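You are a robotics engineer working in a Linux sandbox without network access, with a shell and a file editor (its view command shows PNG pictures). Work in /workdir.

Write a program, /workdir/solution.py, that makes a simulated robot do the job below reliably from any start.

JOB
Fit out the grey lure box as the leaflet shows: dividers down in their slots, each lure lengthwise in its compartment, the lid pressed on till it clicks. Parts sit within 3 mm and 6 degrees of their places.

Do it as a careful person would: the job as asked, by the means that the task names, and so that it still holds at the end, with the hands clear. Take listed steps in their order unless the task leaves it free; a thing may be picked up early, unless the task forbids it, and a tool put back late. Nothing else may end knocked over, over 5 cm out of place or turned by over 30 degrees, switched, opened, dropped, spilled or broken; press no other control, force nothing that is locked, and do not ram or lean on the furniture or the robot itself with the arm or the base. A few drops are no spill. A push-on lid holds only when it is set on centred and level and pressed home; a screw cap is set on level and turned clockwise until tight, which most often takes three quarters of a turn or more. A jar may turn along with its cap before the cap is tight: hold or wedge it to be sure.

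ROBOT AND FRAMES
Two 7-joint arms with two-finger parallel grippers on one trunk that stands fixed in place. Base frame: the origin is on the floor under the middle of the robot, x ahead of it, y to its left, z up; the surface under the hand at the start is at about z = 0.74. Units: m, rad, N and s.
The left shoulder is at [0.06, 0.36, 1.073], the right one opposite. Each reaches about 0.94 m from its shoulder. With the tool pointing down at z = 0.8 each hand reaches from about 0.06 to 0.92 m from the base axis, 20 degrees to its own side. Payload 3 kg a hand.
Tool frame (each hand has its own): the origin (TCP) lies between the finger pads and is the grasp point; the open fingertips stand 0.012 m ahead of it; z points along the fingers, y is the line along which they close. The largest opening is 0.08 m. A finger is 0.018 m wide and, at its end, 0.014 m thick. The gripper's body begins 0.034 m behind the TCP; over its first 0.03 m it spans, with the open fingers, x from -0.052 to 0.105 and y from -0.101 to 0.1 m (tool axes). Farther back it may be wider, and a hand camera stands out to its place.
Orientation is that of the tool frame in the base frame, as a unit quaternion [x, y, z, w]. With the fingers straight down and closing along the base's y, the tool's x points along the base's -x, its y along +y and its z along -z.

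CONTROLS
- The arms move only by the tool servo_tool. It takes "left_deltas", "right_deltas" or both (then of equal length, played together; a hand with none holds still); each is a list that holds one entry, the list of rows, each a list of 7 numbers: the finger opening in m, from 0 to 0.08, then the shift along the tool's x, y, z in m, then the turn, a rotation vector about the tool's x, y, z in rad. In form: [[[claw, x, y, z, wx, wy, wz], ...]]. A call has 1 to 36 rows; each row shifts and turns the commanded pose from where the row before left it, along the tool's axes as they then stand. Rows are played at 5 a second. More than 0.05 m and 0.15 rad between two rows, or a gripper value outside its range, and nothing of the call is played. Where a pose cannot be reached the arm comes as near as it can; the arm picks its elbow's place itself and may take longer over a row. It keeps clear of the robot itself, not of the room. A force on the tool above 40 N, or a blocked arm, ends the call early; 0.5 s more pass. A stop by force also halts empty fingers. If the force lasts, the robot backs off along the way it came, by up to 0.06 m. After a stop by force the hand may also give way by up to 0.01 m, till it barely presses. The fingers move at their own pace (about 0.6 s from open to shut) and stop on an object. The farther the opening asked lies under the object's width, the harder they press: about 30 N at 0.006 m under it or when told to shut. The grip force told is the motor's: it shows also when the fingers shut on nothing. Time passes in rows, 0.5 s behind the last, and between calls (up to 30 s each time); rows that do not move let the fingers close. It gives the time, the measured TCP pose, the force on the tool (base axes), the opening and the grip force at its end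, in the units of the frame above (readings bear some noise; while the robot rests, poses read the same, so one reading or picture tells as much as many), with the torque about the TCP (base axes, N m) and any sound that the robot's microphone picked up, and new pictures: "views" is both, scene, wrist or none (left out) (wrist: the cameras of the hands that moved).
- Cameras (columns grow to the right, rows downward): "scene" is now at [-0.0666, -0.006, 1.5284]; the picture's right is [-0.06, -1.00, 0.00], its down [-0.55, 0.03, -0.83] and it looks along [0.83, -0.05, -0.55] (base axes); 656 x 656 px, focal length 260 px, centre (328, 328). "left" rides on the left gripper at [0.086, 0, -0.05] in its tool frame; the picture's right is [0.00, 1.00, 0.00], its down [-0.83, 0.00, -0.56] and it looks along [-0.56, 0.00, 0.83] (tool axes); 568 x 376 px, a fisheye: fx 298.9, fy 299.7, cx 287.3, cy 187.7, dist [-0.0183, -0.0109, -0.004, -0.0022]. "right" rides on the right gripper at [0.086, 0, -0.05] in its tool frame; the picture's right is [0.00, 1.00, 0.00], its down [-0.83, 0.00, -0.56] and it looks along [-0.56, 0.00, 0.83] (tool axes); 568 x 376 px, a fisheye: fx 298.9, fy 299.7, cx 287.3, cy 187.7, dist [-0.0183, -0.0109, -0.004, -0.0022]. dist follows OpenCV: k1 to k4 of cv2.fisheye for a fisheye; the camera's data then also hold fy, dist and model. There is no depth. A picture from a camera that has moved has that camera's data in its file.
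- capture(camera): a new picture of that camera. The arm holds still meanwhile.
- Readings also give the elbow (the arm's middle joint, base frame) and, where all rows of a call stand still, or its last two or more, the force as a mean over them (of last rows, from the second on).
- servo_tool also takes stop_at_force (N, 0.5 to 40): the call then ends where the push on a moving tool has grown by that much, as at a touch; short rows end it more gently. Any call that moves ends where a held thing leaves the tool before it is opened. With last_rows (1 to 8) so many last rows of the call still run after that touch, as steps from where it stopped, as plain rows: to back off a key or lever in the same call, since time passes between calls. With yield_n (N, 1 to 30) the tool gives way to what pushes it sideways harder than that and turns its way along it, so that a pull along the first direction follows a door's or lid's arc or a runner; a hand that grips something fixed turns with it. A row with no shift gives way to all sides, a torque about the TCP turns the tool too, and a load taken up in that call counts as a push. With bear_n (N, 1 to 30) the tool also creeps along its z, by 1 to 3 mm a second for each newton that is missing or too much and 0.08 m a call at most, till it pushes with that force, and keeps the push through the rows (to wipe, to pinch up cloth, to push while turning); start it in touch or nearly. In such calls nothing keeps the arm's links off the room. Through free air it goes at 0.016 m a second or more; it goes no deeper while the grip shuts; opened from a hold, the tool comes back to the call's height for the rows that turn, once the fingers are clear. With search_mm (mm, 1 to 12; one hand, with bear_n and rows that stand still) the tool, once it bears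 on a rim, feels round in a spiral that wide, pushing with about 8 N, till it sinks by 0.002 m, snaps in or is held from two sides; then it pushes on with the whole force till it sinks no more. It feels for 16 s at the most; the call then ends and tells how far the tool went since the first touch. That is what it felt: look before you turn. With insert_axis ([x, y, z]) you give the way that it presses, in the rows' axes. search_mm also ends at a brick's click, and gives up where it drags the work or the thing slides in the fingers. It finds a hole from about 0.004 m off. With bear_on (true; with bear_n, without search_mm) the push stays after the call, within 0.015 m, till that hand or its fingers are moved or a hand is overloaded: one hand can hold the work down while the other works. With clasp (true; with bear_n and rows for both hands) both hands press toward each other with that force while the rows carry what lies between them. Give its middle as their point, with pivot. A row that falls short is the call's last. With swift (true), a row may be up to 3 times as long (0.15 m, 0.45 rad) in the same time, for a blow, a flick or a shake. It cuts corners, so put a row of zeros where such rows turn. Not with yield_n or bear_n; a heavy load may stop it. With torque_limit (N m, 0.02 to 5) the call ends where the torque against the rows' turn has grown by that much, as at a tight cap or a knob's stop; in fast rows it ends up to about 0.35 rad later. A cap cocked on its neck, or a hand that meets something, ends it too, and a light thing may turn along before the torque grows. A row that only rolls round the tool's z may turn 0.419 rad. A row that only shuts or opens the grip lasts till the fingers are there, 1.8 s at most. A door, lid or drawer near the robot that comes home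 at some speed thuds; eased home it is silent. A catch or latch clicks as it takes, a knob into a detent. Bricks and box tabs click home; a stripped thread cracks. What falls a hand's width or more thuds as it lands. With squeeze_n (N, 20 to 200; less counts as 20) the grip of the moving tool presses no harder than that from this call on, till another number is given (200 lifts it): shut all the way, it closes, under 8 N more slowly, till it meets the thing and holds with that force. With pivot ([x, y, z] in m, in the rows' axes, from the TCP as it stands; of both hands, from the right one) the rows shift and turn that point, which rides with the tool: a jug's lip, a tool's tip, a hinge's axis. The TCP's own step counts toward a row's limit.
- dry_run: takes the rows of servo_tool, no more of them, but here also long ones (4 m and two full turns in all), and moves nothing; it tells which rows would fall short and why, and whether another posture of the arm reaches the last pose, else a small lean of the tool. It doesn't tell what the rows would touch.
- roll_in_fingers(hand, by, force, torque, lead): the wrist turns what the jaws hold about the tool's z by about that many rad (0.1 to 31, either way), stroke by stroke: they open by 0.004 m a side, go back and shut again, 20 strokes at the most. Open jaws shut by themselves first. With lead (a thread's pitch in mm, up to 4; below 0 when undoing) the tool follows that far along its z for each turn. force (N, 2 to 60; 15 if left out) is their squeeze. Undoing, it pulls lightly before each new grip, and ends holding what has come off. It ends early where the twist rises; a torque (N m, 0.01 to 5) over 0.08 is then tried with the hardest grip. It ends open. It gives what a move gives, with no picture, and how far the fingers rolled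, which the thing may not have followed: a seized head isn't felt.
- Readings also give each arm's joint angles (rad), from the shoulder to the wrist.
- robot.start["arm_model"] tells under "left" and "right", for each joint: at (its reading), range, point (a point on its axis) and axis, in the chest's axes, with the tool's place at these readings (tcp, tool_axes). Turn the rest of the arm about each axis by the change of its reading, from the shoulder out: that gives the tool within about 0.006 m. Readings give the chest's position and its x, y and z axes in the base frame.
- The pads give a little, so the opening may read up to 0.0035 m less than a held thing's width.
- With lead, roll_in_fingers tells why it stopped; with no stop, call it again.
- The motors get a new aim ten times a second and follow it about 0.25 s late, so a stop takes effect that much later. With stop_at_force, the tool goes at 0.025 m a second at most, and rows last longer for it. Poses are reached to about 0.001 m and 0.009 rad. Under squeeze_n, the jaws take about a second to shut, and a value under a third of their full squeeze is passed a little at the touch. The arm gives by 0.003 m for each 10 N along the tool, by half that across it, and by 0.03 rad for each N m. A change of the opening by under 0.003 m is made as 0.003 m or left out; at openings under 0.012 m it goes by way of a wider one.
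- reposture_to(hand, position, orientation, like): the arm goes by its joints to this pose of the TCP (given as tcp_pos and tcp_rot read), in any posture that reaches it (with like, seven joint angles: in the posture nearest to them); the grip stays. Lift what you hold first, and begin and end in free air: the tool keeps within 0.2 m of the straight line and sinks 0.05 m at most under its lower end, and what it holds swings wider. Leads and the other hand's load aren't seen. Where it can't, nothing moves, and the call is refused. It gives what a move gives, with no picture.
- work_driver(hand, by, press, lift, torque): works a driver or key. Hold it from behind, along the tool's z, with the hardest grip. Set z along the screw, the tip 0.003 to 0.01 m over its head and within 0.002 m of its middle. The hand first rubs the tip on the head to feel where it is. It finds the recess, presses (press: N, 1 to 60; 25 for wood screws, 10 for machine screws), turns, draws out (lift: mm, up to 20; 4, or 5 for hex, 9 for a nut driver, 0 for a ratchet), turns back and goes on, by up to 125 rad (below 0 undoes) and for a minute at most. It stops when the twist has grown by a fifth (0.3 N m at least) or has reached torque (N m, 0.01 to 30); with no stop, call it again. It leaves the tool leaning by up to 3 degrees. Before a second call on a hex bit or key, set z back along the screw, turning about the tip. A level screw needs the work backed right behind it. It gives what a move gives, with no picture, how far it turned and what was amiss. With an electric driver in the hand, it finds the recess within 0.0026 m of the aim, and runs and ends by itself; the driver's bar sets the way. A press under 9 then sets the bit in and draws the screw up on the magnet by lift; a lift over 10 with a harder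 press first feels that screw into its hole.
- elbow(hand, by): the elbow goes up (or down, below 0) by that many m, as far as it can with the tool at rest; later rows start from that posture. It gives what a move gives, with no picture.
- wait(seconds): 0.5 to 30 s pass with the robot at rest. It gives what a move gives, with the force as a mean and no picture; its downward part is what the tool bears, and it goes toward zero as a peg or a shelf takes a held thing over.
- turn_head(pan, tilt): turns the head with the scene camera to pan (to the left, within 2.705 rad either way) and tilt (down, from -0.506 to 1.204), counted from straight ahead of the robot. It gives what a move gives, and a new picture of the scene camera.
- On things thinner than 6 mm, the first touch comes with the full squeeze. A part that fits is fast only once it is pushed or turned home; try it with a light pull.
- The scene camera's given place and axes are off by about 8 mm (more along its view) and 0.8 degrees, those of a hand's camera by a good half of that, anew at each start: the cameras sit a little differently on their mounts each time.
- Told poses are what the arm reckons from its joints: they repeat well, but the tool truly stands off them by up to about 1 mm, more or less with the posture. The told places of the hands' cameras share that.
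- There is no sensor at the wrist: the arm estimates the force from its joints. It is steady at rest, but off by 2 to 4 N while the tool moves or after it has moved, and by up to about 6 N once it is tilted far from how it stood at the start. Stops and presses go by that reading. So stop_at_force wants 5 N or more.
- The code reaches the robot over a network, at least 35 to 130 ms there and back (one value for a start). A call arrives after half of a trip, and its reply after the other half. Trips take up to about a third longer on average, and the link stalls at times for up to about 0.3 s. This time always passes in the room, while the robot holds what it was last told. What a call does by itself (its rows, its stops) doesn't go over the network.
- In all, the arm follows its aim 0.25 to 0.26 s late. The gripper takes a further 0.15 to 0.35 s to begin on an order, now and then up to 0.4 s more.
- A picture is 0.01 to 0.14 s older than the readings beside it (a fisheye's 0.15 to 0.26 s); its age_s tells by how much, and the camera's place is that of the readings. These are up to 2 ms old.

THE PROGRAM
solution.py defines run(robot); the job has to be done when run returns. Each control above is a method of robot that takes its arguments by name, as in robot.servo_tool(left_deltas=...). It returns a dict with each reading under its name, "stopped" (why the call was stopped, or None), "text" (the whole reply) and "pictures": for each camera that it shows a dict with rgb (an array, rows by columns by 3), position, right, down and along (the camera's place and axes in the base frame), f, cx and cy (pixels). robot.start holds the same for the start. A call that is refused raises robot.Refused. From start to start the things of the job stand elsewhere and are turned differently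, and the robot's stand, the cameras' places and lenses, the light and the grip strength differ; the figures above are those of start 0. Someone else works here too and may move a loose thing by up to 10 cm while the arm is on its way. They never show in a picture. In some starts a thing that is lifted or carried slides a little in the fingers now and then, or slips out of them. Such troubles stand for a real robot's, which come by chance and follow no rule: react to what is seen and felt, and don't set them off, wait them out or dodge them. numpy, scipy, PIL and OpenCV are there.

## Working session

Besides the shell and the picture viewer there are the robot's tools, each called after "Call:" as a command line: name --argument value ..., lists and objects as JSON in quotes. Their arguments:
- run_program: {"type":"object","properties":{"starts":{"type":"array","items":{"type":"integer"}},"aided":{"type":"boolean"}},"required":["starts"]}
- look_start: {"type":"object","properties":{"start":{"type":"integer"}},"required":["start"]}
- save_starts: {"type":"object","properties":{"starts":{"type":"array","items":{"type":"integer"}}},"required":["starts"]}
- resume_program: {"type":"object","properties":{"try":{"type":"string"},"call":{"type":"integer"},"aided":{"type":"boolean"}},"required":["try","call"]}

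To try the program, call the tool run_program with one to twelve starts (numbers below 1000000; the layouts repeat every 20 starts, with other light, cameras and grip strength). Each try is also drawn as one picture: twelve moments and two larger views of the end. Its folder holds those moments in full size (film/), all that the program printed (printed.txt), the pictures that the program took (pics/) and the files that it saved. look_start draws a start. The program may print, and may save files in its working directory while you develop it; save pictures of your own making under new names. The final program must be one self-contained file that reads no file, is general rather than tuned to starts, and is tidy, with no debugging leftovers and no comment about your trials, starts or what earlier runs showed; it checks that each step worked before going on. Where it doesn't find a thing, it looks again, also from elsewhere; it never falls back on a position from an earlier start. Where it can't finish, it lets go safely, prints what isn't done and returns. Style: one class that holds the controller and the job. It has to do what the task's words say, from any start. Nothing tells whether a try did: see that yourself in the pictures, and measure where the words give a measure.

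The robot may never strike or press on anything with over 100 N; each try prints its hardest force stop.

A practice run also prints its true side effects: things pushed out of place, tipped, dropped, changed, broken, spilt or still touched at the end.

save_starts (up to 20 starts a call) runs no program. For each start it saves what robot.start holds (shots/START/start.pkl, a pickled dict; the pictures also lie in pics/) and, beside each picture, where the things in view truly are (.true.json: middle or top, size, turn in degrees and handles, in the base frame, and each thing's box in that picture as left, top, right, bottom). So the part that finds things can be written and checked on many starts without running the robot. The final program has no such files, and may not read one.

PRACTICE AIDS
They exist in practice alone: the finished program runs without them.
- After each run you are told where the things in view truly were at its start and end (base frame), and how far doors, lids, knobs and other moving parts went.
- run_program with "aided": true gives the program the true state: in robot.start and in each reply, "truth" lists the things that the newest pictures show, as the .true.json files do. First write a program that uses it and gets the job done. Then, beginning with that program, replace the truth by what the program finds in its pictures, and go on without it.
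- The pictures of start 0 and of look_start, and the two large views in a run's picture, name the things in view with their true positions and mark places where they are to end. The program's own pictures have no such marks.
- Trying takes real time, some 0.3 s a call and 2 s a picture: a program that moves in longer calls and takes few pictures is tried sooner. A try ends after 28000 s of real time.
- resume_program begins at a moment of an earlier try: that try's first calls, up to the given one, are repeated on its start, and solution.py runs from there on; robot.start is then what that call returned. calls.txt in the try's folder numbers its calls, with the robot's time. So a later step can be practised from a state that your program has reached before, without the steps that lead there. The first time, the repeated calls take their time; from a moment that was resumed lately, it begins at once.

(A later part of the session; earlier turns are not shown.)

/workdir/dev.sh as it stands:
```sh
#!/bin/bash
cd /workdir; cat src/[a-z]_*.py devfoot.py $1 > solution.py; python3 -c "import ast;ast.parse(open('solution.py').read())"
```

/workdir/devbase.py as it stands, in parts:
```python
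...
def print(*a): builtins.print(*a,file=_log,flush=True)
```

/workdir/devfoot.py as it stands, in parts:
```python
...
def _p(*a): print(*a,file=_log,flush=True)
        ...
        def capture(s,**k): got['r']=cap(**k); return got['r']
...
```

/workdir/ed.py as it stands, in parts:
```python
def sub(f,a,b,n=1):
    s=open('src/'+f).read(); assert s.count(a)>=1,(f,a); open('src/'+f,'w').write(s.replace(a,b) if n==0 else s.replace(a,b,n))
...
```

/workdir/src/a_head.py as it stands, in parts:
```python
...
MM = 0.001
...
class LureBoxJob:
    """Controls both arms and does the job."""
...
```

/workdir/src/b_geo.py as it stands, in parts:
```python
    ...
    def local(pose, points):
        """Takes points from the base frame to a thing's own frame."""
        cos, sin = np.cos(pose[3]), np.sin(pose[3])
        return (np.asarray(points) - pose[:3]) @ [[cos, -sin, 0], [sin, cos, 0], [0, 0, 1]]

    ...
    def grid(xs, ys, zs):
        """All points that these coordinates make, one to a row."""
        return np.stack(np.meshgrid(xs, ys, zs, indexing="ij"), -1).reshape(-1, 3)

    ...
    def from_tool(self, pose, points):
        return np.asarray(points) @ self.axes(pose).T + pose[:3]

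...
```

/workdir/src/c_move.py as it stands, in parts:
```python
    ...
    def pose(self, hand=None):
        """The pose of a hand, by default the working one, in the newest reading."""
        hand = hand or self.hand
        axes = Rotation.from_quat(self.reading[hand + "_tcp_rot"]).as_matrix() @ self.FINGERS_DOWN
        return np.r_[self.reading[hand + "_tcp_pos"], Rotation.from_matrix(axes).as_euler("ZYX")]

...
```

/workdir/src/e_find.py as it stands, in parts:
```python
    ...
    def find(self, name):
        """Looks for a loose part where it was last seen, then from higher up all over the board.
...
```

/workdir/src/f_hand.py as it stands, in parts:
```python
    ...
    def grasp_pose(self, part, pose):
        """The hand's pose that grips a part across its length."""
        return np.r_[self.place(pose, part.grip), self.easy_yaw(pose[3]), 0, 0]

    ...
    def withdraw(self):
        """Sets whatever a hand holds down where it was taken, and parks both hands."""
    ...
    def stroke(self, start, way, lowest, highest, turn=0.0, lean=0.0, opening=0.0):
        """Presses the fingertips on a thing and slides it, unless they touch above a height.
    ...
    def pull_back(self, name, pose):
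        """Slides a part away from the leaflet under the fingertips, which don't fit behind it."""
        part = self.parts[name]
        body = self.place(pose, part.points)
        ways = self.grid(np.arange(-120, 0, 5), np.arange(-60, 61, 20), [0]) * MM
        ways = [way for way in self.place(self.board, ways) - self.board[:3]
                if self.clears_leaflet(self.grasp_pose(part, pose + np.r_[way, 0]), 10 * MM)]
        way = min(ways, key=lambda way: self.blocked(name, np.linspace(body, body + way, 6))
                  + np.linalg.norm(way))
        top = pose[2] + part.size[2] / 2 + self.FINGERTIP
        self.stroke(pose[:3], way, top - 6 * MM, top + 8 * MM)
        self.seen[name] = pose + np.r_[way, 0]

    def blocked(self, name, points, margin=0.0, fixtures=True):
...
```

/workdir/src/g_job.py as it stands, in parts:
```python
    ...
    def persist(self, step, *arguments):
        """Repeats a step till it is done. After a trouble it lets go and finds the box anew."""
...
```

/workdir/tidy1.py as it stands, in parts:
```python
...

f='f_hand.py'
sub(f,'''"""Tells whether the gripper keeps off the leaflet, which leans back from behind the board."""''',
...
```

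```bash
cd /workdir && cat > t58.py <<'EOF'
from ed import *
sub('f_hand.py','''        """Slides a part away from the leaflet under the fingertips, which don't fit behind it."""
''','''        """Slides a part from the leaflet under the fingertips; a longer pull would roll a lure."""
''')
sub('f_hand.py','''                  + np.linalg.norm(way))
        top = pose[2] + part.size[2] / 2 + self.FINGERTIP
        self.stroke(pose[:3], way, top - 6 * MM, top + 8 * MM)
''','''                  + np.linalg.norm(way))
        way *= min(1, 11 * MM / np.linalg.norm(way)) if name in self.LURES else 1
        top = pose[2] + part.size[2] / 2 + self.FINGERTIP
        self.stroke(pose[:3], way, top - 6 * MM, top + 8 * MM)
''')
EOF
python3 t58.py; cat x8.py; cat devfoot.py; cat sum.py; cat meas.py; awk 'length>100' src/*.py; sed -n '/def divider_model/,/def place_camera/p' src/*.py | head -80
```

```text
def restore(robot,run,n):
    r=pickle.load(open(f'/workdir/runs/{run}/v{n}.pkl','rb'))
    LureBoxJob.told_mount=lambda s,h:r['state']['mount'][h]
    j=LureBoxJob(robot)
    for k,x in r['state'].items(): setattr(j,k,x)
    j.calibrated=set(j.balance); j.box_home=j.box
    for h in j.SIDE: j.opening[h]=0 if robot.start[h+'_grip_force']>5 else robot.start[h+'_finger_gap']
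    return j

_wrap('eye_offset')
def run(robot):
    j=restore(robot,'061_start126',65); name='purple'
    for x0,x1,lean,sink in ((7,8.5,0,-13),(9,9,0,-13),(3,9,-10,-13),(5,8,-20,-12)):
        v,lure=j.look_for_packed(name); goal=j.goal_of(name)
        top=goal[2]+j.parts[name].size[2]/2+j.FINGERTIP
        if j.eye_offset(v,name,lure)>0: break
        j.drag(name,lure,np.r_[j.place(goal,[0,-0.008,0]),goal[3]])
        s,e=j.place(goal,np.array([[4,x0,0],[4,x1,sink]])*MM)
        _p('VARIANT',x0,x1,lean,sink)
        over=np.r_[s[:2],j.CLEAR,j.box[3],lean*DEG,0]; over[:2]-=(j.axes(over)@[0,0,j.FINGERTIP])[:2]
        j.go(over); j.lower(top-8*MM,5,3*MM)
        r=j.move(j.pose()+np.r_[e-s,0,0,0],2*MM,stop_at_force=15); _p('after',_f(j,j.pose()),bool(r))
        j.move(j.pose()+[0.002,0,0,0,0,0]); j.rise(j.CLEAR+0.02)
    j.look_for_packed(name)
    j.withdraw()


# ---- development logging only
import pickle, functools, traceback
_log=open('log.txt','w')
np.set_printoptions(precision=1,suppress=True,linewidth=200)
def _p(*a): print(*a,file=_log,flush=True)
def _f(j,v):
    if isinstance(v,np.ndarray) and v.shape in((4,),(6,)) and j.box is not None and v[2]>0.5:
        return str(np.r_[(v[:2]-j.box[:2])*1000,v[2]*1000,np.degrees(v[3:])])
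    if isinstance(v,np.ndarray) and v.size<7: return str(v*1000)
    if isinstance(v,(tuple,list)): return '('+', '.join(_f(j,x) for x in v)+')'
    if isinstance(v,SimpleNamespace): return getattr(v,'paint',None) or 'v%d'%v.n
    if isinstance(v,float): return '%.4g'%v
    return str(v)[:90]
_S=SimpleNamespace(n=0,d=0,truth=None,q=0)
def _true(j,view,key,near):
    L=[t for t in (view.truth or []) if key in t['name']]
    if not L: return ''
    t=min(L,key=lambda t:np.linalg.norm(np.array(t['centre'])-near[:3]))
    bx=[t for t in view.truth if 'grey' in t['name']]
    return 'TRUE est-true %s rel.box %s yaw %s tilt %s z %s'%((near[:3]-t['centre'])*1000,bx and (np.array(t['centre'])-bx[0]['centre'])[:2]*1000,t['yaw'],t['tilt'],t['foot_top_z'])
def _wrap(name,extra=None,pre=False):
    f=getattr(LureBoxJob,name)
    def g(j,*a,**k):
        if pre: _p(' '*_S.d+'>',name,_f(j,a),'t',j.reading['time_s'],j.hand,'q',np.array(j.reading[j.hand+'_joint angles'])[:3],'max q1 %.2f'%_S.q)
        _S.d+=1
        try: r=f(j,*a,**k)
        except Exception as e:
            _S.d-=1; _p(' '*_S.d+'!',name,str(e)[:150]); raise
        _S.d-=1
        if not pre or r is not None: _p(' '*_S.d+('<' if pre else '-'),name,'' if pre else _f(j,a),'=',_f(j,r),extra(j,a,r) if extra else '')
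        return r
    setattr(LureBoxJob,name,g)
def _look(j,f=LureBoxJob.look):
    cap=j.robot.capture; got={}
    class R:
        def capture(s,**k): got['r']=cap(**k); return got['r']
    robot=j.robot; j.robot=R()
    try: v=f(j)
    finally: j.robot=robot
    _S.n+=1; v.n=_S.n; v.truth=got['r'].get('truth')
    pickle.dump(dict(pictures=got['r']['pictures'],truth=v.truth,pose=(v.pose[:3],j.axes(v.pose)),gap=v.gap,state={k:getattr(j,k) for k in('mount','balance','box','board','seen','rack','racked','filled')}),open('v%d.pkl'%v.n,'wb'))
    return v
LureBoxJob.look=_look
KEY=dict(divider='orange',lid='clear')
for n in ('survey','set_divider','pack_lure','centre_lure','close_lid','hand_over','take_stray','withdraw','sweep','roll_over','drag','divider_is_down','find_box','push','lay_lid_flat','close_on_stray','make_room','shift_stray','pull_back'):
    if hasattr(LureBoxJob,n): _wrap(n,pre=True)
_wrap('is_belly_up'); _wrap('find'); _wrap('pick_up',lambda j,a,r:'gap %.4f'%j.gap()); _wrap('spot_board')
_wrap('see_box',lambda j,a,r:'%s yaw %.2f '%(j.box[:3]*1000,np.degrees(j.box[3]))+_true(j,a[0],'grey',j.box-[0,0,0.017,0])[:36])
_wrap('packed_lure',lambda j,a,r:'' if r is None else 'err %s '%((r-j.goal_of(a[1]))*[1000,1000,1000,57.3])+_true(j,a[0],a[1],r))
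_wrap('seat_in_hand',lambda j,a,r:_true(j,a[0],'clear' if a[1] is j.parts['lid'] else a[1].paint,j.from_tool(a[0].pose,r[0][:3] if isinstance(r,tuple) else r[:3])))
_wrap('divider_foot',lambda j,a,r:_true(j,a[0],'orange',j.from_tool(a[0].pose,r-[0,0,0.0145])))
_wrap('lower',lambda j,a,r:'at %s F %s %s'%(_f(j,j.pose()),j.reading[j.hand+'_force'],[l for l in j.reading['text'].split('\n') if 'heard' in l] or ''))
def _play(j,*a,f=LureBoxJob.play,**k):
    r=f(j,*a,**k); h=[l for l in j.reading['text'].split('\n') if 'heard' in l]
    _S.q=max(_S.q,abs(j.reading[j.hand+'_joint angles'][0]))
    if h or (r and 'as was asked' not in r) or (r and not k): _p(' '*_S.d+'* play',r,h,_f(j,j.pose()),j.gap())
    return r
LureBoxJob.play=_play

_wrap('stray_divider',lambda j,a,r:'' if r is None else _true(j,a[0],'orange',r[0][:3])); _wrap('edge_grip'); _wrap('free_place'); _wrap('touch_down',lambda j,a,r:'at %s'%_f(j,j.pose()))
import sys,glob,re
for f in sorted(glob.glob(f'runs/{sys.argv[1]}_start*/log.txt'),key=lambda f:int(f.split('start')[1].split('/')[0])):
    L=open(f).read().split('\n'); n=lambda k:sum(k in l for l in L)
    print(f.split('/')[1],'drags',n('> drag'),'sweeps',n('> sweep'),'rolls',n('> roll_over'),'room',n('> make_room'),'|',open(f.replace('log','printed')).read().strip().replace('\n',' | ').replace('Trouble: ','')[:600])
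import numpy as np,sys
# end positions in mm as told after each try: 4 dividers, green, blue, pink, purple, red, yellow, black, lid
PLAN=np.array([(44.5,0),(0,0),(-44.5,35.3),(-44.5,-35.3),(44.5,53),(44.5,-53),(0,53),(0,-53),(-44.5,70.7),(-44.5,0),(-44.5,-70.7)])
for line in sys.stdin:
    v=np.array(line.split(),float); P=v[1:].reshape(-1,2); e=np.linalg.norm(P[:-1]-P[-1]-PLAN,axis=1)
    print(int(v[0]),'worst divider %.1f mm, worst lure %.1f mm'%(e[:4].max(),e[4:].max()))
    def divider_model(self):
        """A divider as it stands in the rack, whose rails hide its foot."""
        return SimpleNamespace(
            paint="orange", points=self.corners(self.DIVIDER), size=self.DIVIDER, middle=17.5 * MM,
            hidden=-4.5 * MM, least_share=0.3, least_score=0.9,
            grip=[0, 0, 11.5 * MM], opening=20 * MM, higher=2 * MM, gaps=(1 * MM, 4 * MM))

    def handle_model(self):
        """The black handle in the middle of the clear lid."""
        return SimpleNamespace(
            paint="black", points=self.corners(self.HANDLE), size=self.HANDLE,
            middle=self.LID[2] + self.HANDLE[2] / 2, hidden=-np.inf, least_share=0.55,
            least_score=1.15, grip=[0, 0, 6 * MM], opening=40 * MM, higher=self.BOX[2],
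            gaps=(11 * MM, 16 * MM))

    def over_box(self, name, margin=0.0):
        """Tells whether a part was last seen in or over the box."""
        return name in self.seen and self.covers(self.box, self.BOX, self.seen[name][:3], margin)

    def on_lid(self, pose):
        """Tells whether a pose lies over the lid as it was last seen."""
        return "lid" in self.seen and self.covers(self.seen["lid"], self.LID, pose[:3], -3 * MM)

    def goal_of(self, name):
        """The pose in which a lure is to lie in the box."""
        height = self.parts[name].middle - self.BOX_DEPTH
        spot = self.place(self.box, [*np.array(self.LURES[name][1]) * MM, height])
        return np.r_[spot, self.box[3] - np.pi / 2]

    def slot_pose(self, slot):
        """The pose of a divider that is down in its slot."""
        height = self.DIVIDER[2] / 2 - self.BOX_DEPTH
        return np.r_[self.place(self.box, [*np.array(slot) * MM, height]), self.box[3]]

    def upright_dividers(self):
        """The poses of the dividers that stand in the rack or in their slots."""
        return self.racked + [self.slot_pose(slot) for slot in self.filled]

    # ------------------------------------------------------------------ moving

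    def pose(self, hand=None):
        """The pose of a hand, by default the working one, in the newest reading."""
        hand = hand or self.hand
        axes = Rotation.from_quat(self.reading[hand + "_tcp_rot"]).as_matrix() @ self.FINGERS_DOWN
        return np.r_[self.reading[hand + "_tcp_pos"], Rotation.from_matrix(axes).as_euler("ZYX")]

    def gap(self):
        return self.reading[self.hand + "_finger_gap"]

    def holding(self):
        return self.opening[self.hand] == 0 and self.gap() > 0.8 * MM

    def stretch(self, hand, *spots):
        """How far the farthest of these spots lies from a shoulder, seen from above."""
        return max(np.linalg.norm(spot[:2] - self.SHOULDERS[hand][:2]) for spot in spots)

    def within_reach(self, pose):
        """The pose, drawn level towards the shoulder if the arm would else be at full stretch."""
        way = self.from_tool(pose, [0, 0, -self.WRIST]) - self.SHOULDERS[self.hand]
        reach = np.sqrt(self.ARM ** 2 - way[2] ** 2) + self.ARM_OFFSET
        return pose - np.r_[way[:2] * max(1 - reach / np.linalg.norm(way[:2]), 0), np.zeros(4)]

    def easy_yaw(self, yaw):
        """Of a yaw and its opposite, the one that the working wrist turns to more easily."""
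        middle = -30 * DEG * self.SIDE[self.hand]
        return middle + self.wrap(yaw - middle, np.pi)

    def play(self, steps, **options):
        """Plays steps of the working hand and a still one; gives why it stopped, or None."""
        rows = [[self.opening[self.hand], *map(float, step)] for step in [*steps, np.zeros(6)]]
        for first in range(0, len(rows), 36):
            deltas = {self.hand + "_deltas": [rows[first:first + 36]]}
            self.reading = self.robot.servo_tool(**deltas, **options)
            self.clicked |= self.lid_out and "snap" in self.reading["text"]
            if self.reading["stopped"]:
                break
        return self.reading["stopped"]

    def move(self, goal, step=0.04, **options):
        """Moves straight to a pose; gives why it did not get there, or None."""
```

```bash
cd /workdir && cat > x9.py <<'EOF'

class Fresh:
    def __init__(s,robot):
        s._r=robot; P={h:robot.capture(camera=h)['pictures'][h] for h in ('left','right')}
        s.start=dict(robot.wait(seconds=0.5)); s.start['pictures']=P
    def __getattr__(s,k): return getattr(s._r,k)
def run(robot):
    j=LureBoxJob(Fresh(robot)); j.persist(j.survey); j.filled=set(j.SLOTS)
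    print(j.persist(j.pack_lure,'blue'))
    lid=j.find('lid'); g=j.grasp_pose(j.parts['lid'],lid)
    body=j.from_tool(g, j.grid([-0.052, 0.105], [-0.101, 0.101], [0])); lim=j.local(j.board, body)[:, 0].max()-0.015
    _p('LID',lid*1000,lim)
    def cl(s,pose,margin=0.0):
        body = s.from_tool(pose, s.grid([-0.052, 0.105], [-0.101, 0.101], [0]))
        return s.local(s.board, body)[:, 0].max() < lim - margin
    LureBoxJob.clears_leaflet=cl
    print(j.persist(j.close_lid)); j.withdraw()
EOF
./dev.sh x9.py
```

```text
(no output)
```

Call:
resume_program --try "runs/066_start210" --call 445 --aided true

```text
start 210: the program ran to its end; ended at 872 s after 149 calls; force stops 0; side effects: none; picture: runs/069_start210/film.png
truly, at the start (base frame, m): orange divider middle [0.358, -0.065, 0.771], turned -90.0 degrees; orange divider middle [0.358, -0.107, 0.771], turned -90.0 degrees; orange divider middle [0.358, -0.149, 0.771], turned -90.0 degrees; orange divider middle [0.358, -0.191, 0.771], turned -90.0 degrees; green minnow lure middle [0.48, -0.095, 0.762], turned -75.0 degrees; blue minnow lure middle [0.555, 0.16, 0.762], turned -75.0 degrees; pink popper lure middle [0.425, -0.095, 0.763], turned -88.0 degrees; purple pencil lure middle [0.555, 0.03, 0.762], turned -74.0 degrees; red crankbait lure middle [0.425, -0.205, 0.763], turned -80.0 degrees; yellow crankbait lure middle [0.575, 0.27, 0.763], turned -80.0 degrees; black crankbait lure middle [0.535, -0.095, 0.763], turned -80.0 degrees; clear lid middle [0.406, 0.331, 0.767], turned 171.0 degrees; lure box leaflet middle [0.744, 0.046, 0.873], turned -92.0 degrees; lure packing board middle [0.47, 0.1, 0.753], turned -90.0 degrees; grey lure box middle [0.425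, 0.1, 0.771], turned -90.0 degrees
truly, at the end (base frame, m): orange divider middle [0.467, 0.1, 0.772], turned -90.0 degrees; orange divider middle [0.423, 0.1, 0.772], turned -90.0 degrees; orange divider middle [0.379, 0.135, 0.772], turned -90.0 degrees; orange divider middle [0.379, 0.064, 0.772], turned -90.0 degrees; green minnow lure middle [0.466, 0.149, 0.766], turned -71.0 degrees; blue minnow lure middle [0.469, 0.041, 0.766], turned -73.0 degrees; pink popper lure middle [0.422, 0.149, 0.767], turned -88.0 degrees; purple pencil lure middle [0.424, 0.047, 0.766], turned -69.0 degrees; red crankbait lure middle [0.378, 0.171, 0.767], turned -76.0 degrees; yellow crankbait lure middle [0.378, 0.098, 0.767], turned -77.0 degrees; black crankbait lure middle [0.378, 0.035, 0.767], turned -75.0 degrees; clear lid middle [0.423, 0.1, 0.794], turned 90.0 degrees
Trouble: the blue lay too near the leaflet
Trouble: the blue lay too near the leaflet
Trouble: the blue lay too near the leaflet
Trouble: the blue lay too near the leaflet
True
Trouble: the lid lay too near the leaflet
Trouble: the lid lay too near the leaflet
True
```

```bash
cd /workdir && grep -E "find |pull_back|LID|lower|! " runs/069_start210/log.txt | cut -c1-170 | head -70
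```

```text
 - find (blue) = [174.8  90.4 762.  -91.6] 
  > pull_back (blue, [174.8  90.4 762.  -91.6]) t 676.0 left q [-1.9 -0.8  2.1] max q1 1.94
   - lower (0.776, 5, 0.003) = True at [174.5  90.5 782.4   0.3  -0.1  -0. ] F [1.7, -1.5, -1.7] 
 ! pick_up the blue lay too near the leaflet
! pack_lure the blue lay too near the leaflet
 - find (blue) = [171.7  90.8 762.  -91.5] 
  > pull_back (blue, [171.7  90.8 762.  -91.5]) t 698.4 left q [-1.8 -1.   1.9] max q1 1.94
   - lower (0.776, 5, 0.003) = True at [172.   91.5 782.4   0.1   0.2   0.2] F [0.5, -1.7, -0.4] 
 ! pick_up the blue lay too near the leaflet
! pack_lure the blue lay too near the leaflet
 - find (blue) = [167.1  89.5 762.  -91.6] 
  > pull_back (blue, [167.1  89.5 762.  -91.6]) t 721.0 left q [-1.7 -1.2  1.7] max q1 1.94
   - lower (0.776, 5, 0.003) = True at [167.4  89.6 782.    0.2   0.2   0.1] F [1.1, 0.1, -1.7] 
 ! pick_up the blue lay too near the leaflet
! pack_lure the blue lay too near the leaflet
 - find (blue) = [162.7  90.2 762.  -91.8] 
  > pull_back (blue, [162.7  90.2 762.  -91.8]) t 743.4 left q [-1.7 -1.3  1.7] max q1 1.94
   - lower (0.776, 5, 0.003) = True at [162.8  90.9 782.2   0.1  -0.3  -0.2] F [-0.9, -0.6, -0.4] 
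 ! pick_up the blue lay too near the leaflet
! pack_lure the blue lay too near the leaflet
 - find (blue) = [155.3  89.8 762.  -91.7] 
   - lower (0.768, 6, 0.015) = False at [179.1  89.6 767.9  -1.4   0.2   0.2] F [1.5, -2.7, -1.0] 
 - find (blue) = [123.2  90.3 762.  -91.6] 
   - lower (0.759, 6, 0.0015) = True at [123.   81.6 766.4 -91.8   0.2  -0. ] F [0.9, -1.1, 0.5] 
- find (lid) = [-16.7 230.5 772.3  -9.4] 
LID [ 406.2  330.9  772.3 -163.8] -0.013910207447411912
 - find (lid) = [-16.9 230.6 772.3  -9.4] 
  > pull_back (lid, [-16.9 230.6 772.3  -9.4]) t 802.3 left q [-1.3 -1.2  1.5] max q1 1.94
   - lower (0.7853, 5, 0.003) = True at [-17.7 231.3 792.2   0.2   0.   -0.3] F [0.6, -0.3, 1.2] 
 ! pick_up the lid lay too near the leaflet
! close_lid the lid lay too near the leaflet
 - find (lid) = [-31.2 232.9 772.3  -9.3] 
  > pull_back (lid, [-31.2 232.9 772.3  -9.3]) t 823.4 left q [-1.3 -1.3  1.5] max q1 1.94
   - lower (0.7853, 5, 0.003) = True at [-31.2 232.9 792.2   0.1   0.1  -0.2] F [-1.5, -1.3, 1.4] 
 ! pick_up the lid lay too near the leaflet
! close_lid the lid lay too near the leaflet
 - find (lid) = [-39.2 232.7 772.3  -9.5] 
   - lower (0.7703, 6, 0.0015) = True at [-38.8 232.2 776.3  -9.6   0.    0. ] F [-0.1, 0.8, -0.6] 
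 - lower (0.7983, 6, 0.003) = True at [  0.2  -0.1 809.6 -90.    0.1   0.1] F [1.0, -1.6, -0.1] 
 - lower (0.7896, 25, 0.002) = True at [  0.1  -0.2 808.2 -90.    0.    0.2] F [0.8, -2.2, 1.0] ['heard: snap']
```

```bash
cd /workdir && sed -i 's/way \*= min(1, 11 \* MM/way *= min(1, 15 * MM/' src/f_hand.py && cat src/[a-z]_*.py > solution.py && awk 'length>100' solution.py; python3 -c "import solution" && cp solution.py final_v2.py && md5sum solution.py && grep -n "def pull_back" -A14 solution.py
```

```text
49e39559b4d391eb3199466384de09c3  solution.py
1071:    def pull_back(self, name, pose):
1072-        """Slides a part from the leaflet under the fingertips; a longer pull would roll a lure."""
1073-        part = self.parts[name]
1074-        body = self.place(pose, part.points)
1075-        ways = self.grid(np.arange(-120, 0, 5), np.arange(-60, 61, 20), [0]) * MM
1076-        ways = [way for way in self.place(self.board, ways) - self.board[:3]
1077-                if self.clears_leaflet(self.grasp_pose(part, pose + np.r_[way, 0]), 10 * MM)]
1078-        way = min(ways, key=lambda way: self.blocked(name, np.linspace(body, body + way, 6))
1079-                  + np.linalg.norm(way))
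1080-        way *= min(1, 15 * MM / np.linalg.norm(way)) if name in self.LURES else 1
1081-        top = pose[2] + part.size[2] / 2 + self.FINGERTIP
1082-        self.stroke(pose[:3], way, top - 6 * MM, top + 8 * MM)
1083-        self.seen[name] = pose + np.r_[way, 0]
1084-
1085-    def blocked(self, name, points, margin=0.0, fixtures=True):
```

Call:
run_program --starts '[300,301,302,303,304,305,306,307,308,309]'

```text
start 300: the program ran to its end; ended at 513 s after 384 calls; force stops 0; side effects: none; picture: runs/070_start300/film.png
truly, at the start (base frame, m): orange divider middle [0.558, -0.215, 0.771], turned -90.0 degrees; orange divider middle [0.558, -0.257, 0.771], turned -90.0 degrees; orange divider middle [0.558, -0.299, 0.771], turned -90.0 degrees; orange divider middle [0.558, -0.341, 0.771], turned -90.0 degrees; green minnow lure middle [0.68, -0.245, 0.762], turned -76.0 degrees; blue minnow lure middle [0.755, 0.01, 0.762], turned -76.0 degrees; pink popper lure middle [0.625, -0.245, 0.763], turned -88.0 degrees; purple pencil lure middle [0.755, -0.12, 0.762], turned -76.0 degrees; red crankbait lure middle [0.625, -0.355, 0.763], turned -81.0 degrees; yellow crankbait lure middle [0.775, 0.12, 0.763], turned -81.0 degrees; black crankbait lure middle [0.735, -0.245, 0.763], turned -81.0 degrees; clear lid middle [0.625, 0.223, 0.767], turned 61.0 degrees; grey lure box middle [0.625, -0.05, 0.771], turned -90.0 degrees; lure packing board middle [0.67, -0.05, 0.753], turned -90.0 degrees
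truly, at the end (base frame, m): orange divider middle [0.668, -0.052, 0.772], turned -90.0 degrees; orange divider middle [0.625, -0.052, 0.772], turned -90.0 degrees; orange divider middle [0.579, -0.017, 0.772], turned -90.0 degrees; orange divider middle [0.58, -0.087, 0.772], turned -90.0 degrees; green minnow lure middle [0.669, 0.001, 0.766], turned -76.0 degrees; blue minnow lure middle [0.668, -0.105, 0.766], turned -75.0 degrees; pink popper lure middle [0.625, 0.001, 0.767], turned -88.0 degrees; purple pencil lure middle [0.624, -0.104, 0.766], turned -75.0 degrees; red crankbait lure middle [0.58, 0.018, 0.767], turned -80.0 degrees; yellow crankbait lure middle [0.58, -0.052, 0.767], turned -80.0 degrees; black crankbait lure middle [0.581, -0.123, 0.767], turned -81.0 degrees; clear lid middle [0.624, -0.052, 0.794], turned 90.0 degrees
The box is fitted out.

start 301: the program ran to its end; ended at 459 s after 350 calls; force stops 0; side effects: none; picture: runs/070_start301/film.png
truly, at the start (base frame, m): orange divider middle [0.558, -0.015, 0.771], turned -90.0 degrees; orange divider middle [0.558, -0.057, 0.771], turned -90.0 degrees; orange divider middle [0.558, -0.099, 0.771], turned -90.0 degrees; orange divider middle [0.558, -0.141, 0.771], turned -90.0 degrees; green minnow lure middle [0.68, -0.045, 0.762], turned -75.0 degrees; blue minnow lure middle [0.755, 0.21, 0.762], turned -75.0 degrees; pink popper lure middle [0.625, -0.045, 0.763], turned -88.0 degrees; purple pencil lure middle [0.755, 0.08, 0.762], turned -74.0 degrees; red crankbait lure middle [0.625, -0.155, 0.763], turned -80.0 degrees; yellow crankbait lure middle [0.775, 0.32, 0.763], turned -80.0 degrees; black crankbait lure middle [0.735, -0.045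, 0.763], turned -80.0 degrees; clear lid middle [0.605, 0.495, 0.767], turned 104.0 degrees; grey lure box middle [0.625, 0.15, 0.771], turned -90.0 degrees; lure packing board middle [0.67, 0.15, 0.753], turned -90.0 degrees
truly, at the end (base frame, m): orange divider middle [0.668, 0.151, 0.772], turned -90.0 degrees; orange divider middle [0.624, 0.151, 0.772], turned -90.0 degrees; orange divider middle [0.58, 0.187, 0.772], turned -90.0 degrees; orange divider middle [0.579, 0.117, 0.772], turned -90.0 degrees; green minnow lure middle [0.669, 0.204, 0.766], turned -75.0 degrees; blue minnow lure middle [0.669, 0.099, 0.766], turned -74.0 degrees; pink popper lure middle [0.624, 0.204, 0.767], turned -89.0 degrees; purple pencil lure middle [0.624, 0.099, 0.766], turned -75.0 degrees; red crankbait lure middle [0.58, 0.222, 0.767], turned -79.0 degrees; yellow crankbait lure middle [0.58, 0.151, 0.767], turned -80.0 degrees; black crankbait lure middle [0.58, 0.081, 0.767], turned -82.0 degrees; clear lid middle [0.624, 0.152, 0.794], turned 90.0 degrees
Trouble: the lid does not show where it was last seen
The box is fitted out.

start 302: the program ran to its end; ended at 598 s after 434 calls; force stops 0; side effects: none; picture: runs/070_start302/film.png
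truly, at the start (base frame, m): orange divider middle [0.408, -0.165, 0.771], turned -90.0 degrees; orange divider middle [0.408, -0.207, 0.771], turned -90.0 degrees; orange divider middle [0.408, -0.249, 0.771], turned -90.0 degrees; orange divider middle [0.408, -0.291, 0.771], turned -90.0 degrees; green minnow lure middle [0.53, -0.195, 0.762], turned -75.0 degrees; blue minnow lure middle [0.605, 0.06, 0.762], turned -75.0 degrees; pink popper lure middle [0.475, -0.195, 0.763], turned -88.0 degrees; purple pencil lure middle [0.605, -0.07, 0.762], turned -75.0 degrees; red crankbait lure middle [0.475, -0.305, 0.763], turned -81.0 degrees; yellow crankbait lure middle [0.625, 0.17, 0.763], turned -81.0 degrees; black crankbait lure middle [0.585, -0.195, 0.763], turned -81.0 degrees; clear lid middle [0.466, 0.24, 0.767], turned -14.0 degrees; lure box leaflet middle [0.819, 0.021, 0.873], turned -88.0 degrees; lure packing board middle [0.52, 0.0, 0.753], turned -90.0 degrees; grey lure box middle [0.475, 0.0, 0.771], turned -90.0 degrees
truly, at the end (base frame, m): orange divider middle [0.52, 0.0, 0.772], turned -90.0 degrees; orange divider middle [0.475, 0.0, 0.772], turned -90.0 degrees; orange divider middle [0.432, 0.036, 0.772], turned -90.0 degrees; orange divider middle [0.432, -0.035, 0.772], turned -90.0 degrees; green minnow lure middle [0.519, 0.053, 0.766], turned -74.0 degrees; blue minnow lure middle [0.52, -0.052, 0.766], turned -75.0 degrees; pink popper lure middle [0.475, 0.053, 0.767], turned -89.0 degrees; purple pencil lure middle [0.477, -0.052, 0.766], turned -74.0 degrees; red crankbait lure middle [0.432, 0.07, 0.767], turned -80.0 degrees; yellow crankbait lure middle [0.431, 0.001, 0.767], turned -80.0 degrees; black crankbait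 lure middle [0.431, -0.071, 0.767], turned -81.0 degrees; clear lid middle [0.475, 0.0, 0.794], turned -90.0 degrees
Trouble: the purple does not show where it was last seen
Trouble: the purple lay too near the leaflet
Trouble: the purple lay too near the leaflet
Trouble: the purple lay too near the leaflet
The box is fitted out.

start 303: the program ran to its end; ended at 462 s after 344 calls; force stops 0; side effects: none; picture: runs/070_start303/film.png
truly, at the start (base frame, m): orange divider middle [0.508, -0.165, 0.771], turned -90.0 degrees; orange divider middle [0.508, -0.207, 0.771], turned -90.0 degrees; orange divider middle [0.508, -0.249, 0.771], turned -90.0 degrees; orange divider middle [0.508, -0.291, 0.771], turned -90.0 degrees; green minnow lure middle [0.63, -0.195, 0.762], turned -76.0 degrees; blue minnow lure middle [0.705, 0.06, 0.762], turned -76.0 degrees; pink popper lure middle [0.575, -0.195, 0.763], turned -88.0 degrees; purple pencil lure middle [0.705, -0.07, 0.762], turned -76.0 degrees; red crankbait lure middle [0.575, -0.305, 0.763], turned -81.0 degrees; yellow crankbait lure middle [0.725, 0.17, 0.763], turned -81.0 degrees; black crankbait lure middle [0.685, -0.195, 0.763], turned -81.0 degrees; clear lid middle [0.58, 0.252, 0.767], turned -90.0 degrees; grey lure box middle [0.575, 0.0, 0.771], turned -90.0 degrees; lure packing board middle [0.62, 0.0, 0.753], turned -90.0 degrees; lure box leaflet middle [0.919, -0.03, 0.873], turned -82.0 degrees
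truly, at the end (base frame, m): orange divider middle [0.617, 0.001, 0.772], turned -90.0 degrees; orange divider middle [0.573, 0.0, 0.772], turned -90.0 degrees; orange divider middle [0.528, 0.035, 0.772], turned -90.0 degrees; orange divider middle [0.529, -0.035, 0.772], turned -89.0 degrees; green minnow lure middle [0.617, 0.053, 0.766], turned -72.0 degrees; blue minnow lure middle [0.618, -0.052, 0.766], turned -72.0 degrees; pink popper lure middle [0.572, 0.052, 0.767], turned -88.0 degrees; purple pencil lure middle [0.573, -0.053, 0.766], turned -72.0 degrees; red crankbait lure middle [0.528, 0.071, 0.767], turned -78.0 degrees; yellow crankbait lure middle [0.528, 0.001, 0.767], turned -78.0 degrees; black crankbait lure middle [0.529, -0.07, 0.767], turned -81.0 degrees; clear lid middle [0.573, 0.001, 0.794], turned -90.0 degrees
The box is fitted out.

start 304: the program ran to its end; ended at 466 s after 342 calls; force stops 0; side effects: none; picture: runs/070_start304/film.png
truly, at the start (base frame, m): orange divider middle [0.508, -0.215, 0.771], turned -90.0 degrees; orange divider middle [0.508, -0.257, 0.771], turned -90.0 degrees; orange divider middle [0.508, -0.299, 0.771], turned -90.0 degrees; orange divider middle [0.508, -0.341, 0.771], turned -90.0 degrees; green minnow lure middle [0.63, -0.245, 0.762], turned -75.0 degrees; blue minnow lure middle [0.705, 0.01, 0.762], turned -75.0 degrees; pink popper lure middle [0.575, -0.245, 0.763], turned -88.0 degrees; purple pencil lure middle [0.705, -0.12, 0.762], turned -74.0 degrees; red crankbait lure middle [0.575, -0.355, 0.763], turned -80.0 degrees; yellow crankbait lure middle [0.725, 0.12, 0.763], turned -80.0 degrees; black crankbait lure middle [0.685, -0.245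, 0.763], turned -80.0 degrees; clear lid middle [0.557, 0.187, 0.767], turned 91.0 degrees; grey lure box middle [0.575, -0.05, 0.771], turned -90.0 degrees; lure packing board middle [0.62, -0.05, 0.753], turned -90.0 degrees; lure box leaflet middle [0.918, -0.063, 0.873], turned -91.0 degrees
truly, at the end (base frame, m): orange divider middle [0.62, -0.048, 0.772], turned -90.0 degrees; orange divider middle [0.576, -0.048, 0.772], turned -90.0 degrees; orange divider middle [0.531, -0.013, 0.772], turned -90.0 degrees; orange divider middle [0.531, -0.083, 0.772], turned -90.0 degrees; green minnow lure middle [0.62, 0.005, 0.766], turned -75.0 degrees; blue minnow lure middle [0.62, -0.101, 0.766], turned -75.0 degrees; pink popper lure middle [0.575, 0.005, 0.767], turned -89.0 degrees; purple pencil lure middle [0.576, -0.102, 0.766], turned 106.0 degrees; red crankbait lure middle [0.532, 0.023, 0.767], turned -81.0 degrees; yellow crankbait lure middle [0.532, -0.048, 0.767], turned -78.0 degrees; black crankbait lure middle [0.532, -0.118, 0.767], turned -81.0 degrees; clear lid middle [0.576, -0.048, 0.794], turned 90.0 degrees
The box is fitted out.

start 305: the program ran to its end; ended at 461 s after 337 calls; force stops 0; side effects: none; picture: runs/070_start305/film.png
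truly, at the start (base frame, m): orange divider middle [0.408, -0.015, 0.771], turned -90.0 degrees; orange divider middle [0.408, -0.057, 0.771], turned -90.0 degrees; orange divider middle [0.408, -0.099, 0.771], turned -90.0 degrees; orange divider middle [0.408, -0.141, 0.771], turned -90.0 degrees; green minnow lure middle [0.53, -0.045, 0.762], turned -73.0 degrees; blue minnow lure middle [0.605, 0.21, 0.762], turned -73.0 degrees; pink popper lure middle [0.475, -0.045, 0.763], turned -88.0 degrees; purple pencil lure middle [0.605, 0.08, 0.762], turned -73.0 degrees; red crankbait lure middle [0.475, -0.155, 0.763], turned -79.0 degrees; yellow crankbait lure middle [0.625, 0.32, 0.763], turned -79.0 degrees; black crankbait lure middle [0.585, -0.045, 0.763], turned -79.0 degrees; clear lid middle [0.435, 0.463, 0.767], turned 114.0 degrees; grey lure box middle [0.475, 0.15, 0.771], turned -90.0 degrees; lure packing board middle [0.52, 0.15, 0.753], turned -90.0 degrees; lure box leaflet middle [0.8, 0.119, 0.873], turned -85.0 degrees
truly, at the end (base frame, m): orange divider middle [0.517, 0.152, 0.772], turned -90.0 degrees; orange divider middle [0.473, 0.152, 0.772], turned -90.0 degrees; orange divider middle [0.429, 0.187, 0.772], turned -90.0 degrees; orange divider middle [0.429, 0.117, 0.772], turned -90.0 degrees; green minnow lure middle [0.519, 0.205, 0.766], turned -73.0 degrees; blue minnow lure middle [0.518, 0.099, 0.766], turned -73.0 degrees; pink popper lure middle [0.474, 0.204, 0.767], turned -89.0 degrees; purple pencil lure middle [0.473, 0.098, 0.766], turned -72.0 degrees; red crankbait lure middle [0.43, 0.222, 0.767], turned -79.0 degrees; yellow crankbait lure middle [0.43, 0.151, 0.767], turned -78.0 degrees; black crankbait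 lure middle [0.429, 0.082, 0.767], turned -81.0 degrees; clear lid middle [0.474, 0.152, 0.794], turned 90.0 degrees; grey lure box middle [0.474, 0.152, 0.771], turned -90.0 degrees
The box is fitted out.

start 306: the program ran to its end; ended at 427 s after 336 calls; force stops 0; side effects: none; picture: runs/070_start306/film.png
truly, at the start (base frame, m): orange divider middle [0.408, -0.165, 0.771], turned -90.0 degrees; orange divider middle [0.408, -0.207, 0.771], turned -90.0 degrees; orange divider middle [0.408, -0.249, 0.771], turned -90.0 degrees; orange divider middle [0.408, -0.291, 0.771], turned -90.0 degrees; green minnow lure middle [0.53, -0.195, 0.762], turned -76.0 degrees; blue minnow lure middle [0.605, 0.06, 0.762], turned -76.0 degrees; pink popper lure middle [0.475, -0.195, 0.763], turned -88.0 degrees; purple pencil lure middle [0.605, -0.07, 0.762], turned -76.0 degrees; red crankbait lure middle [0.475, -0.305, 0.763], turned -81.0 degrees; yellow crankbait lure middle [0.625, 0.17, 0.763], turned -81.0 degrees; black crankbait lure middle [0.585, -0.195, 0.763], turned -81.0 degrees; clear lid middle [0.48, 0.252, 0.767], turned -90.0 degrees; grey lure box middle [0.475, 0.0, 0.771], turned -90.0 degrees; lure packing board middle [0.52, 0.0, 0.753], turned -90.0 degrees; lure box leaflet middle [0.795, 0.017, 0.873], turned -88.0 degrees
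truly, at the end (base frame, m): orange divider middle [0.519, 0.001, 0.772], turned -90.0 degrees; orange divider middle [0.475, 0.001, 0.772], turned -90.0 degrees; orange divider middle [0.431, 0.036, 0.772], turned -90.0 degrees; orange divider middle [0.43, -0.034, 0.772], turned -90.0 degrees; green minnow lure middle [0.519, 0.054, 0.766], turned -75.0 degrees; blue minnow lure middle [0.519, -0.051, 0.766], turned -75.0 degrees; pink popper lure middle [0.475, 0.053, 0.767], turned -89.0 degrees; purple pencil lure middle [0.475, -0.052, 0.766], turned -74.0 degrees; red crankbait lure middle [0.431, 0.072, 0.767], turned -79.0 degrees; yellow crankbait lure middle [0.431, 0.0, 0.767], turned -79.0 degrees; black crankbait lure middle [0.43, -0.069, 0.767], turned -81.0 degrees; clear lid middle [0.475, 0.001, 0.794], turned -90.0 degrees
The box is fitted out.

start 307: the program ran to its end; ended at 408 s after 313 calls; force stops 0; side effects: none; picture: runs/070_start307/film.png
truly, at the start (base frame, m): orange divider middle [0.458, -0.065, 0.771], turned -90.0 degrees; orange divider middle [0.458, -0.107, 0.771], turned -90.0 degrees; orange divider middle [0.458, -0.149, 0.771], turned -90.0 degrees; orange divider middle [0.458, -0.191, 0.771], turned -90.0 degrees; green minnow lure middle [0.58, -0.095, 0.762], turned -76.0 degrees; blue minnow lure middle [0.655, 0.16, 0.762], turned -76.0 degrees; pink popper lure middle [0.525, -0.095, 0.763], turned -88.0 degrees; purple pencil lure middle [0.655, 0.03, 0.762], turned -76.0 degrees; red crankbait lure middle [0.525, -0.205, 0.763], turned -81.0 degrees; yellow crankbait lure middle [0.675, 0.27, 0.763], turned -81.0 degrees; black crankbait lure middle [0.635, -0.095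, 0.763], turned -81.0 degrees; clear lid middle [0.53, 0.352, 0.767], turned -90.0 degrees; grey lure box middle [0.525, 0.1, 0.771], turned -90.0 degrees; lure packing board middle [0.57, 0.1, 0.753], turned -90.0 degrees; lure box leaflet middle [0.857, 0.045, 0.873], turned -85.0 degrees
truly, at the end (base frame, m): orange divider middle [0.569, 0.1, 0.772], turned -90.0 degrees; orange divider middle [0.525, 0.1, 0.772], turned -90.0 degrees; orange divider middle [0.48, 0.135, 0.772], turned -90.0 degrees; orange divider middle [0.48, 0.065, 0.772], turned -90.0 degrees; green minnow lure middle [0.569, 0.153, 0.766], turned -75.0 degrees; blue minnow lure middle [0.569, 0.047, 0.766], turned -75.0 degrees; pink popper lure middle [0.525, 0.154, 0.767], turned -89.0 degrees; purple pencil lure middle [0.525, 0.047, 0.766], turned -75.0 degrees; red crankbait lure middle [0.48, 0.17, 0.767], turned -81.0 degrees; yellow crankbait lure middle [0.481, 0.1, 0.767], turned -80.0 degrees; black crankbait lure middle [0.48, 0.03, 0.767], turned -82.0 degrees; clear lid middle [0.524, 0.101, 0.794], turned -90.0 degrees
The box is fitted out.

start 308: the program ran to its end; ended at 482 s after 348 calls; force stops 0; side effects: none; picture: runs/070_start308/film.png
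truly, at the start (base frame, m): orange divider middle [0.508, -0.065, 0.771], turned -90.0 degrees; orange divider middle [0.508, -0.107, 0.771], turned -90.0 degrees; orange divider middle [0.508, -0.149, 0.771], turned -90.0 degrees; orange divider middle [0.508, -0.191, 0.771], turned -90.0 degrees; green minnow lure middle [0.63, -0.095, 0.762], turned -77.0 degrees; blue minnow lure middle [0.705, 0.16, 0.762], turned -77.0 degrees; pink popper lure middle [0.575, -0.095, 0.763], turned -88.0 degrees; purple pencil lure middle [0.705, 0.03, 0.762], turned -77.0 degrees; red crankbait lure middle [0.575, -0.205, 0.763], turned -82.0 degrees; yellow crankbait lure middle [0.725, 0.27, 0.763], turned -82.0 degrees; black crankbait lure middle [0.685, -0.095, 0.763], turned -82.0 degrees; clear lid middle [0.588, 0.378, 0.767], turned -99.0 degrees; grey lure box middle [0.575, 0.1, 0.771], turned -90.0 degrees; lure packing board middle [0.62, 0.1, 0.753], turned -90.0 degrees; lure box leaflet middle [0.887, 0.193, 0.873], turned -91.0 degrees
truly, at the end (base frame, m): orange divider middle [0.619, 0.101, 0.772], turned -90.0 degrees; orange divider middle [0.575, 0.102, 0.772], turned -90.0 degrees; orange divider middle [0.531, 0.136, 0.772], turned -90.0 degrees; orange divider middle [0.53, 0.066, 0.772], turned -90.0 degrees; green minnow lure middle [0.621, 0.154, 0.766], turned -76.0 degrees; blue minnow lure middle [0.62, 0.049, 0.766], turned -76.0 degrees; pink popper lure middle [0.575, 0.153, 0.767], turned -88.0 degrees; purple pencil lure middle [0.574, 0.049, 0.767], turned 0.0 degrees; red crankbait lure middle [0.531, 0.173, 0.767], turned -81.0 degrees; yellow crankbait lure middle [0.531, 0.102, 0.767], turned -81.0 degrees; black crankbait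 lure middle [0.531, 0.03, 0.767], turned -82.0 degrees; clear lid middle [0.575, 0.101, 0.794], turned -90.0 degrees
The box is fitted out.

start 309: the program ran to its end; ended at 437 s after 340 calls; force stops 0; side effects: none; picture: runs/070_start309/film.png
truly, at the start (base frame, m): orange divider middle [0.408, -0.165, 0.771], turned -90.0 degrees; orange divider middle [0.408, -0.207, 0.771], turned -90.0 degrees; orange divider middle [0.408, -0.249, 0.771], turned -90.0 degrees; orange divider middle [0.408, -0.291, 0.771], turned -90.0 degrees; green minnow lure middle [0.53, -0.195, 0.762], turned -75.0 degrees; blue minnow lure middle [0.605, 0.06, 0.762], turned -75.0 degrees; pink popper lure middle [0.475, -0.195, 0.763], turned -88.0 degrees; purple pencil lure middle [0.605, -0.07, 0.762], turned -74.0 degrees; red crankbait lure middle [0.475, -0.305, 0.763], turned -80.0 degrees; yellow crankbait lure middle [0.625, 0.17, 0.763], turned -80.0 degrees; black crankbait lure middle [0.585, -0.195, 0.763], turned -80.0 degrees; clear lid middle [0.455, 0.266, 0.767], turned 58.0 degrees; grey lure box middle [0.475, 0.0, 0.771], turned -90.0 degrees; lure packing board middle [0.52, 0.0, 0.753], turned -90.0 degrees; lure box leaflet middle [0.809, 0.055, 0.873], turned -97.0 degrees
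truly, at the end (base frame, m): orange divider middle [0.52, 0.0, 0.772], turned -90.0 degrees; orange divider middle [0.476, -0.001, 0.772], turned -90.0 degrees; orange divider middle [0.432, 0.035, 0.772], turned -90.0 degrees; orange divider middle [0.432, -0.035, 0.772], turned -91.0 degrees; green minnow lure middle [0.519, 0.054, 0.766], turned -72.0 degrees; blue minnow lure middle [0.519, -0.052, 0.766], turned -72.0 degrees; pink popper lure middle [0.475, 0.053, 0.767], turned -88.0 degrees; purple pencil lure middle [0.476, -0.052, 0.766], turned -72.0 degrees; red crankbait lure middle [0.431, 0.071, 0.767], turned -78.0 degrees; yellow crankbait lure middle [0.431, 0.001, 0.767], turned -78.0 degrees; black crankbait lure middle [0.431, -0.07, 0.767], turned -80.0 degrees; clear lid middle [0.476, 0.0, 0.794], turned 90.0 degrees
The box is fitted out.
```

```bash
cd /workdir && ls runs/070_start304 runs/070_start304/film; ls runs/070_start304/pics | wc -l; ls runs/070_start304/pics | head -150 | tr '\n' ' ' | sed 's/_left.json//g;s/_right.json//g' | cut -c1-1500; head -3 runs/070_start304/calls.txt
```

```text
runs/070_start304:
calls.txt
film
film.png
pics
printed.txt
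solution.py

runs/070_start304/film:
00_0s.png
01_26s.png
02_50s.png
03_75s.png
04_98s.png
05_126s.png
06_150s.png
07_189s.png
08_240s.png
09_301s.png
10_376s.png
11_466s.png
178
000 000_left.png 000 000_right.png 000_scene.json 000_scene.png 007 007_left.png 008 008_left.png 011 011_left.png 013 013_left.png 015 015_left.png 018 018_left.png 020 020_left.png 026 026_left.png 029 029_left.png 036 036_left.png 041 041_right.png 042 042_right.png 045 045_right.png 047 047_right.png 049 049_right.png 052 052_right.png 054 054_right.png 060 060_right.png 065 065_right.png 067 067_right.png 074 074_right.png 077 077_right.png 079 079_right.png 085 085_right.png 087 087_right.png 095 095_right.png 097 097_right.png 100 100_right.png 106 106_right.png 108 108_right.png 115 115_right.png 117 117_right.png 120 120_right.png 126 126_right.png 131 131_right.png 137 137_right.png 142 142_left.png 145 145_left.png 150 150_left.png 155 155_left.png 160 160_left.png 165 165_right.png 168 168_right.png 173 173_right.png 178 178_right.png 183 183_right.png 185 185_right.png 188 188_right.png 193 193_right.png 199 199_right.png 204 204_right.png 206 206_right.png 209 209_right.png 214 214_right.png 221 221_right.png 226 226_right.png 228 228_right.png 231 231_right.png 236 236_right.png 243 243_right.png 248 248_right.png 253 253_left.png 261 261_left.png 263 263_left.png 269 269_left.png 274 274_left.png 280 280_left.png 282 282_left.png 290 290_left.png 292 292_left.png 301 301_left.png 309 309_left.png 
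1 1.0 s servo_tool
2 2.8 s servo_tool
3 3.8 s servo_tool
```

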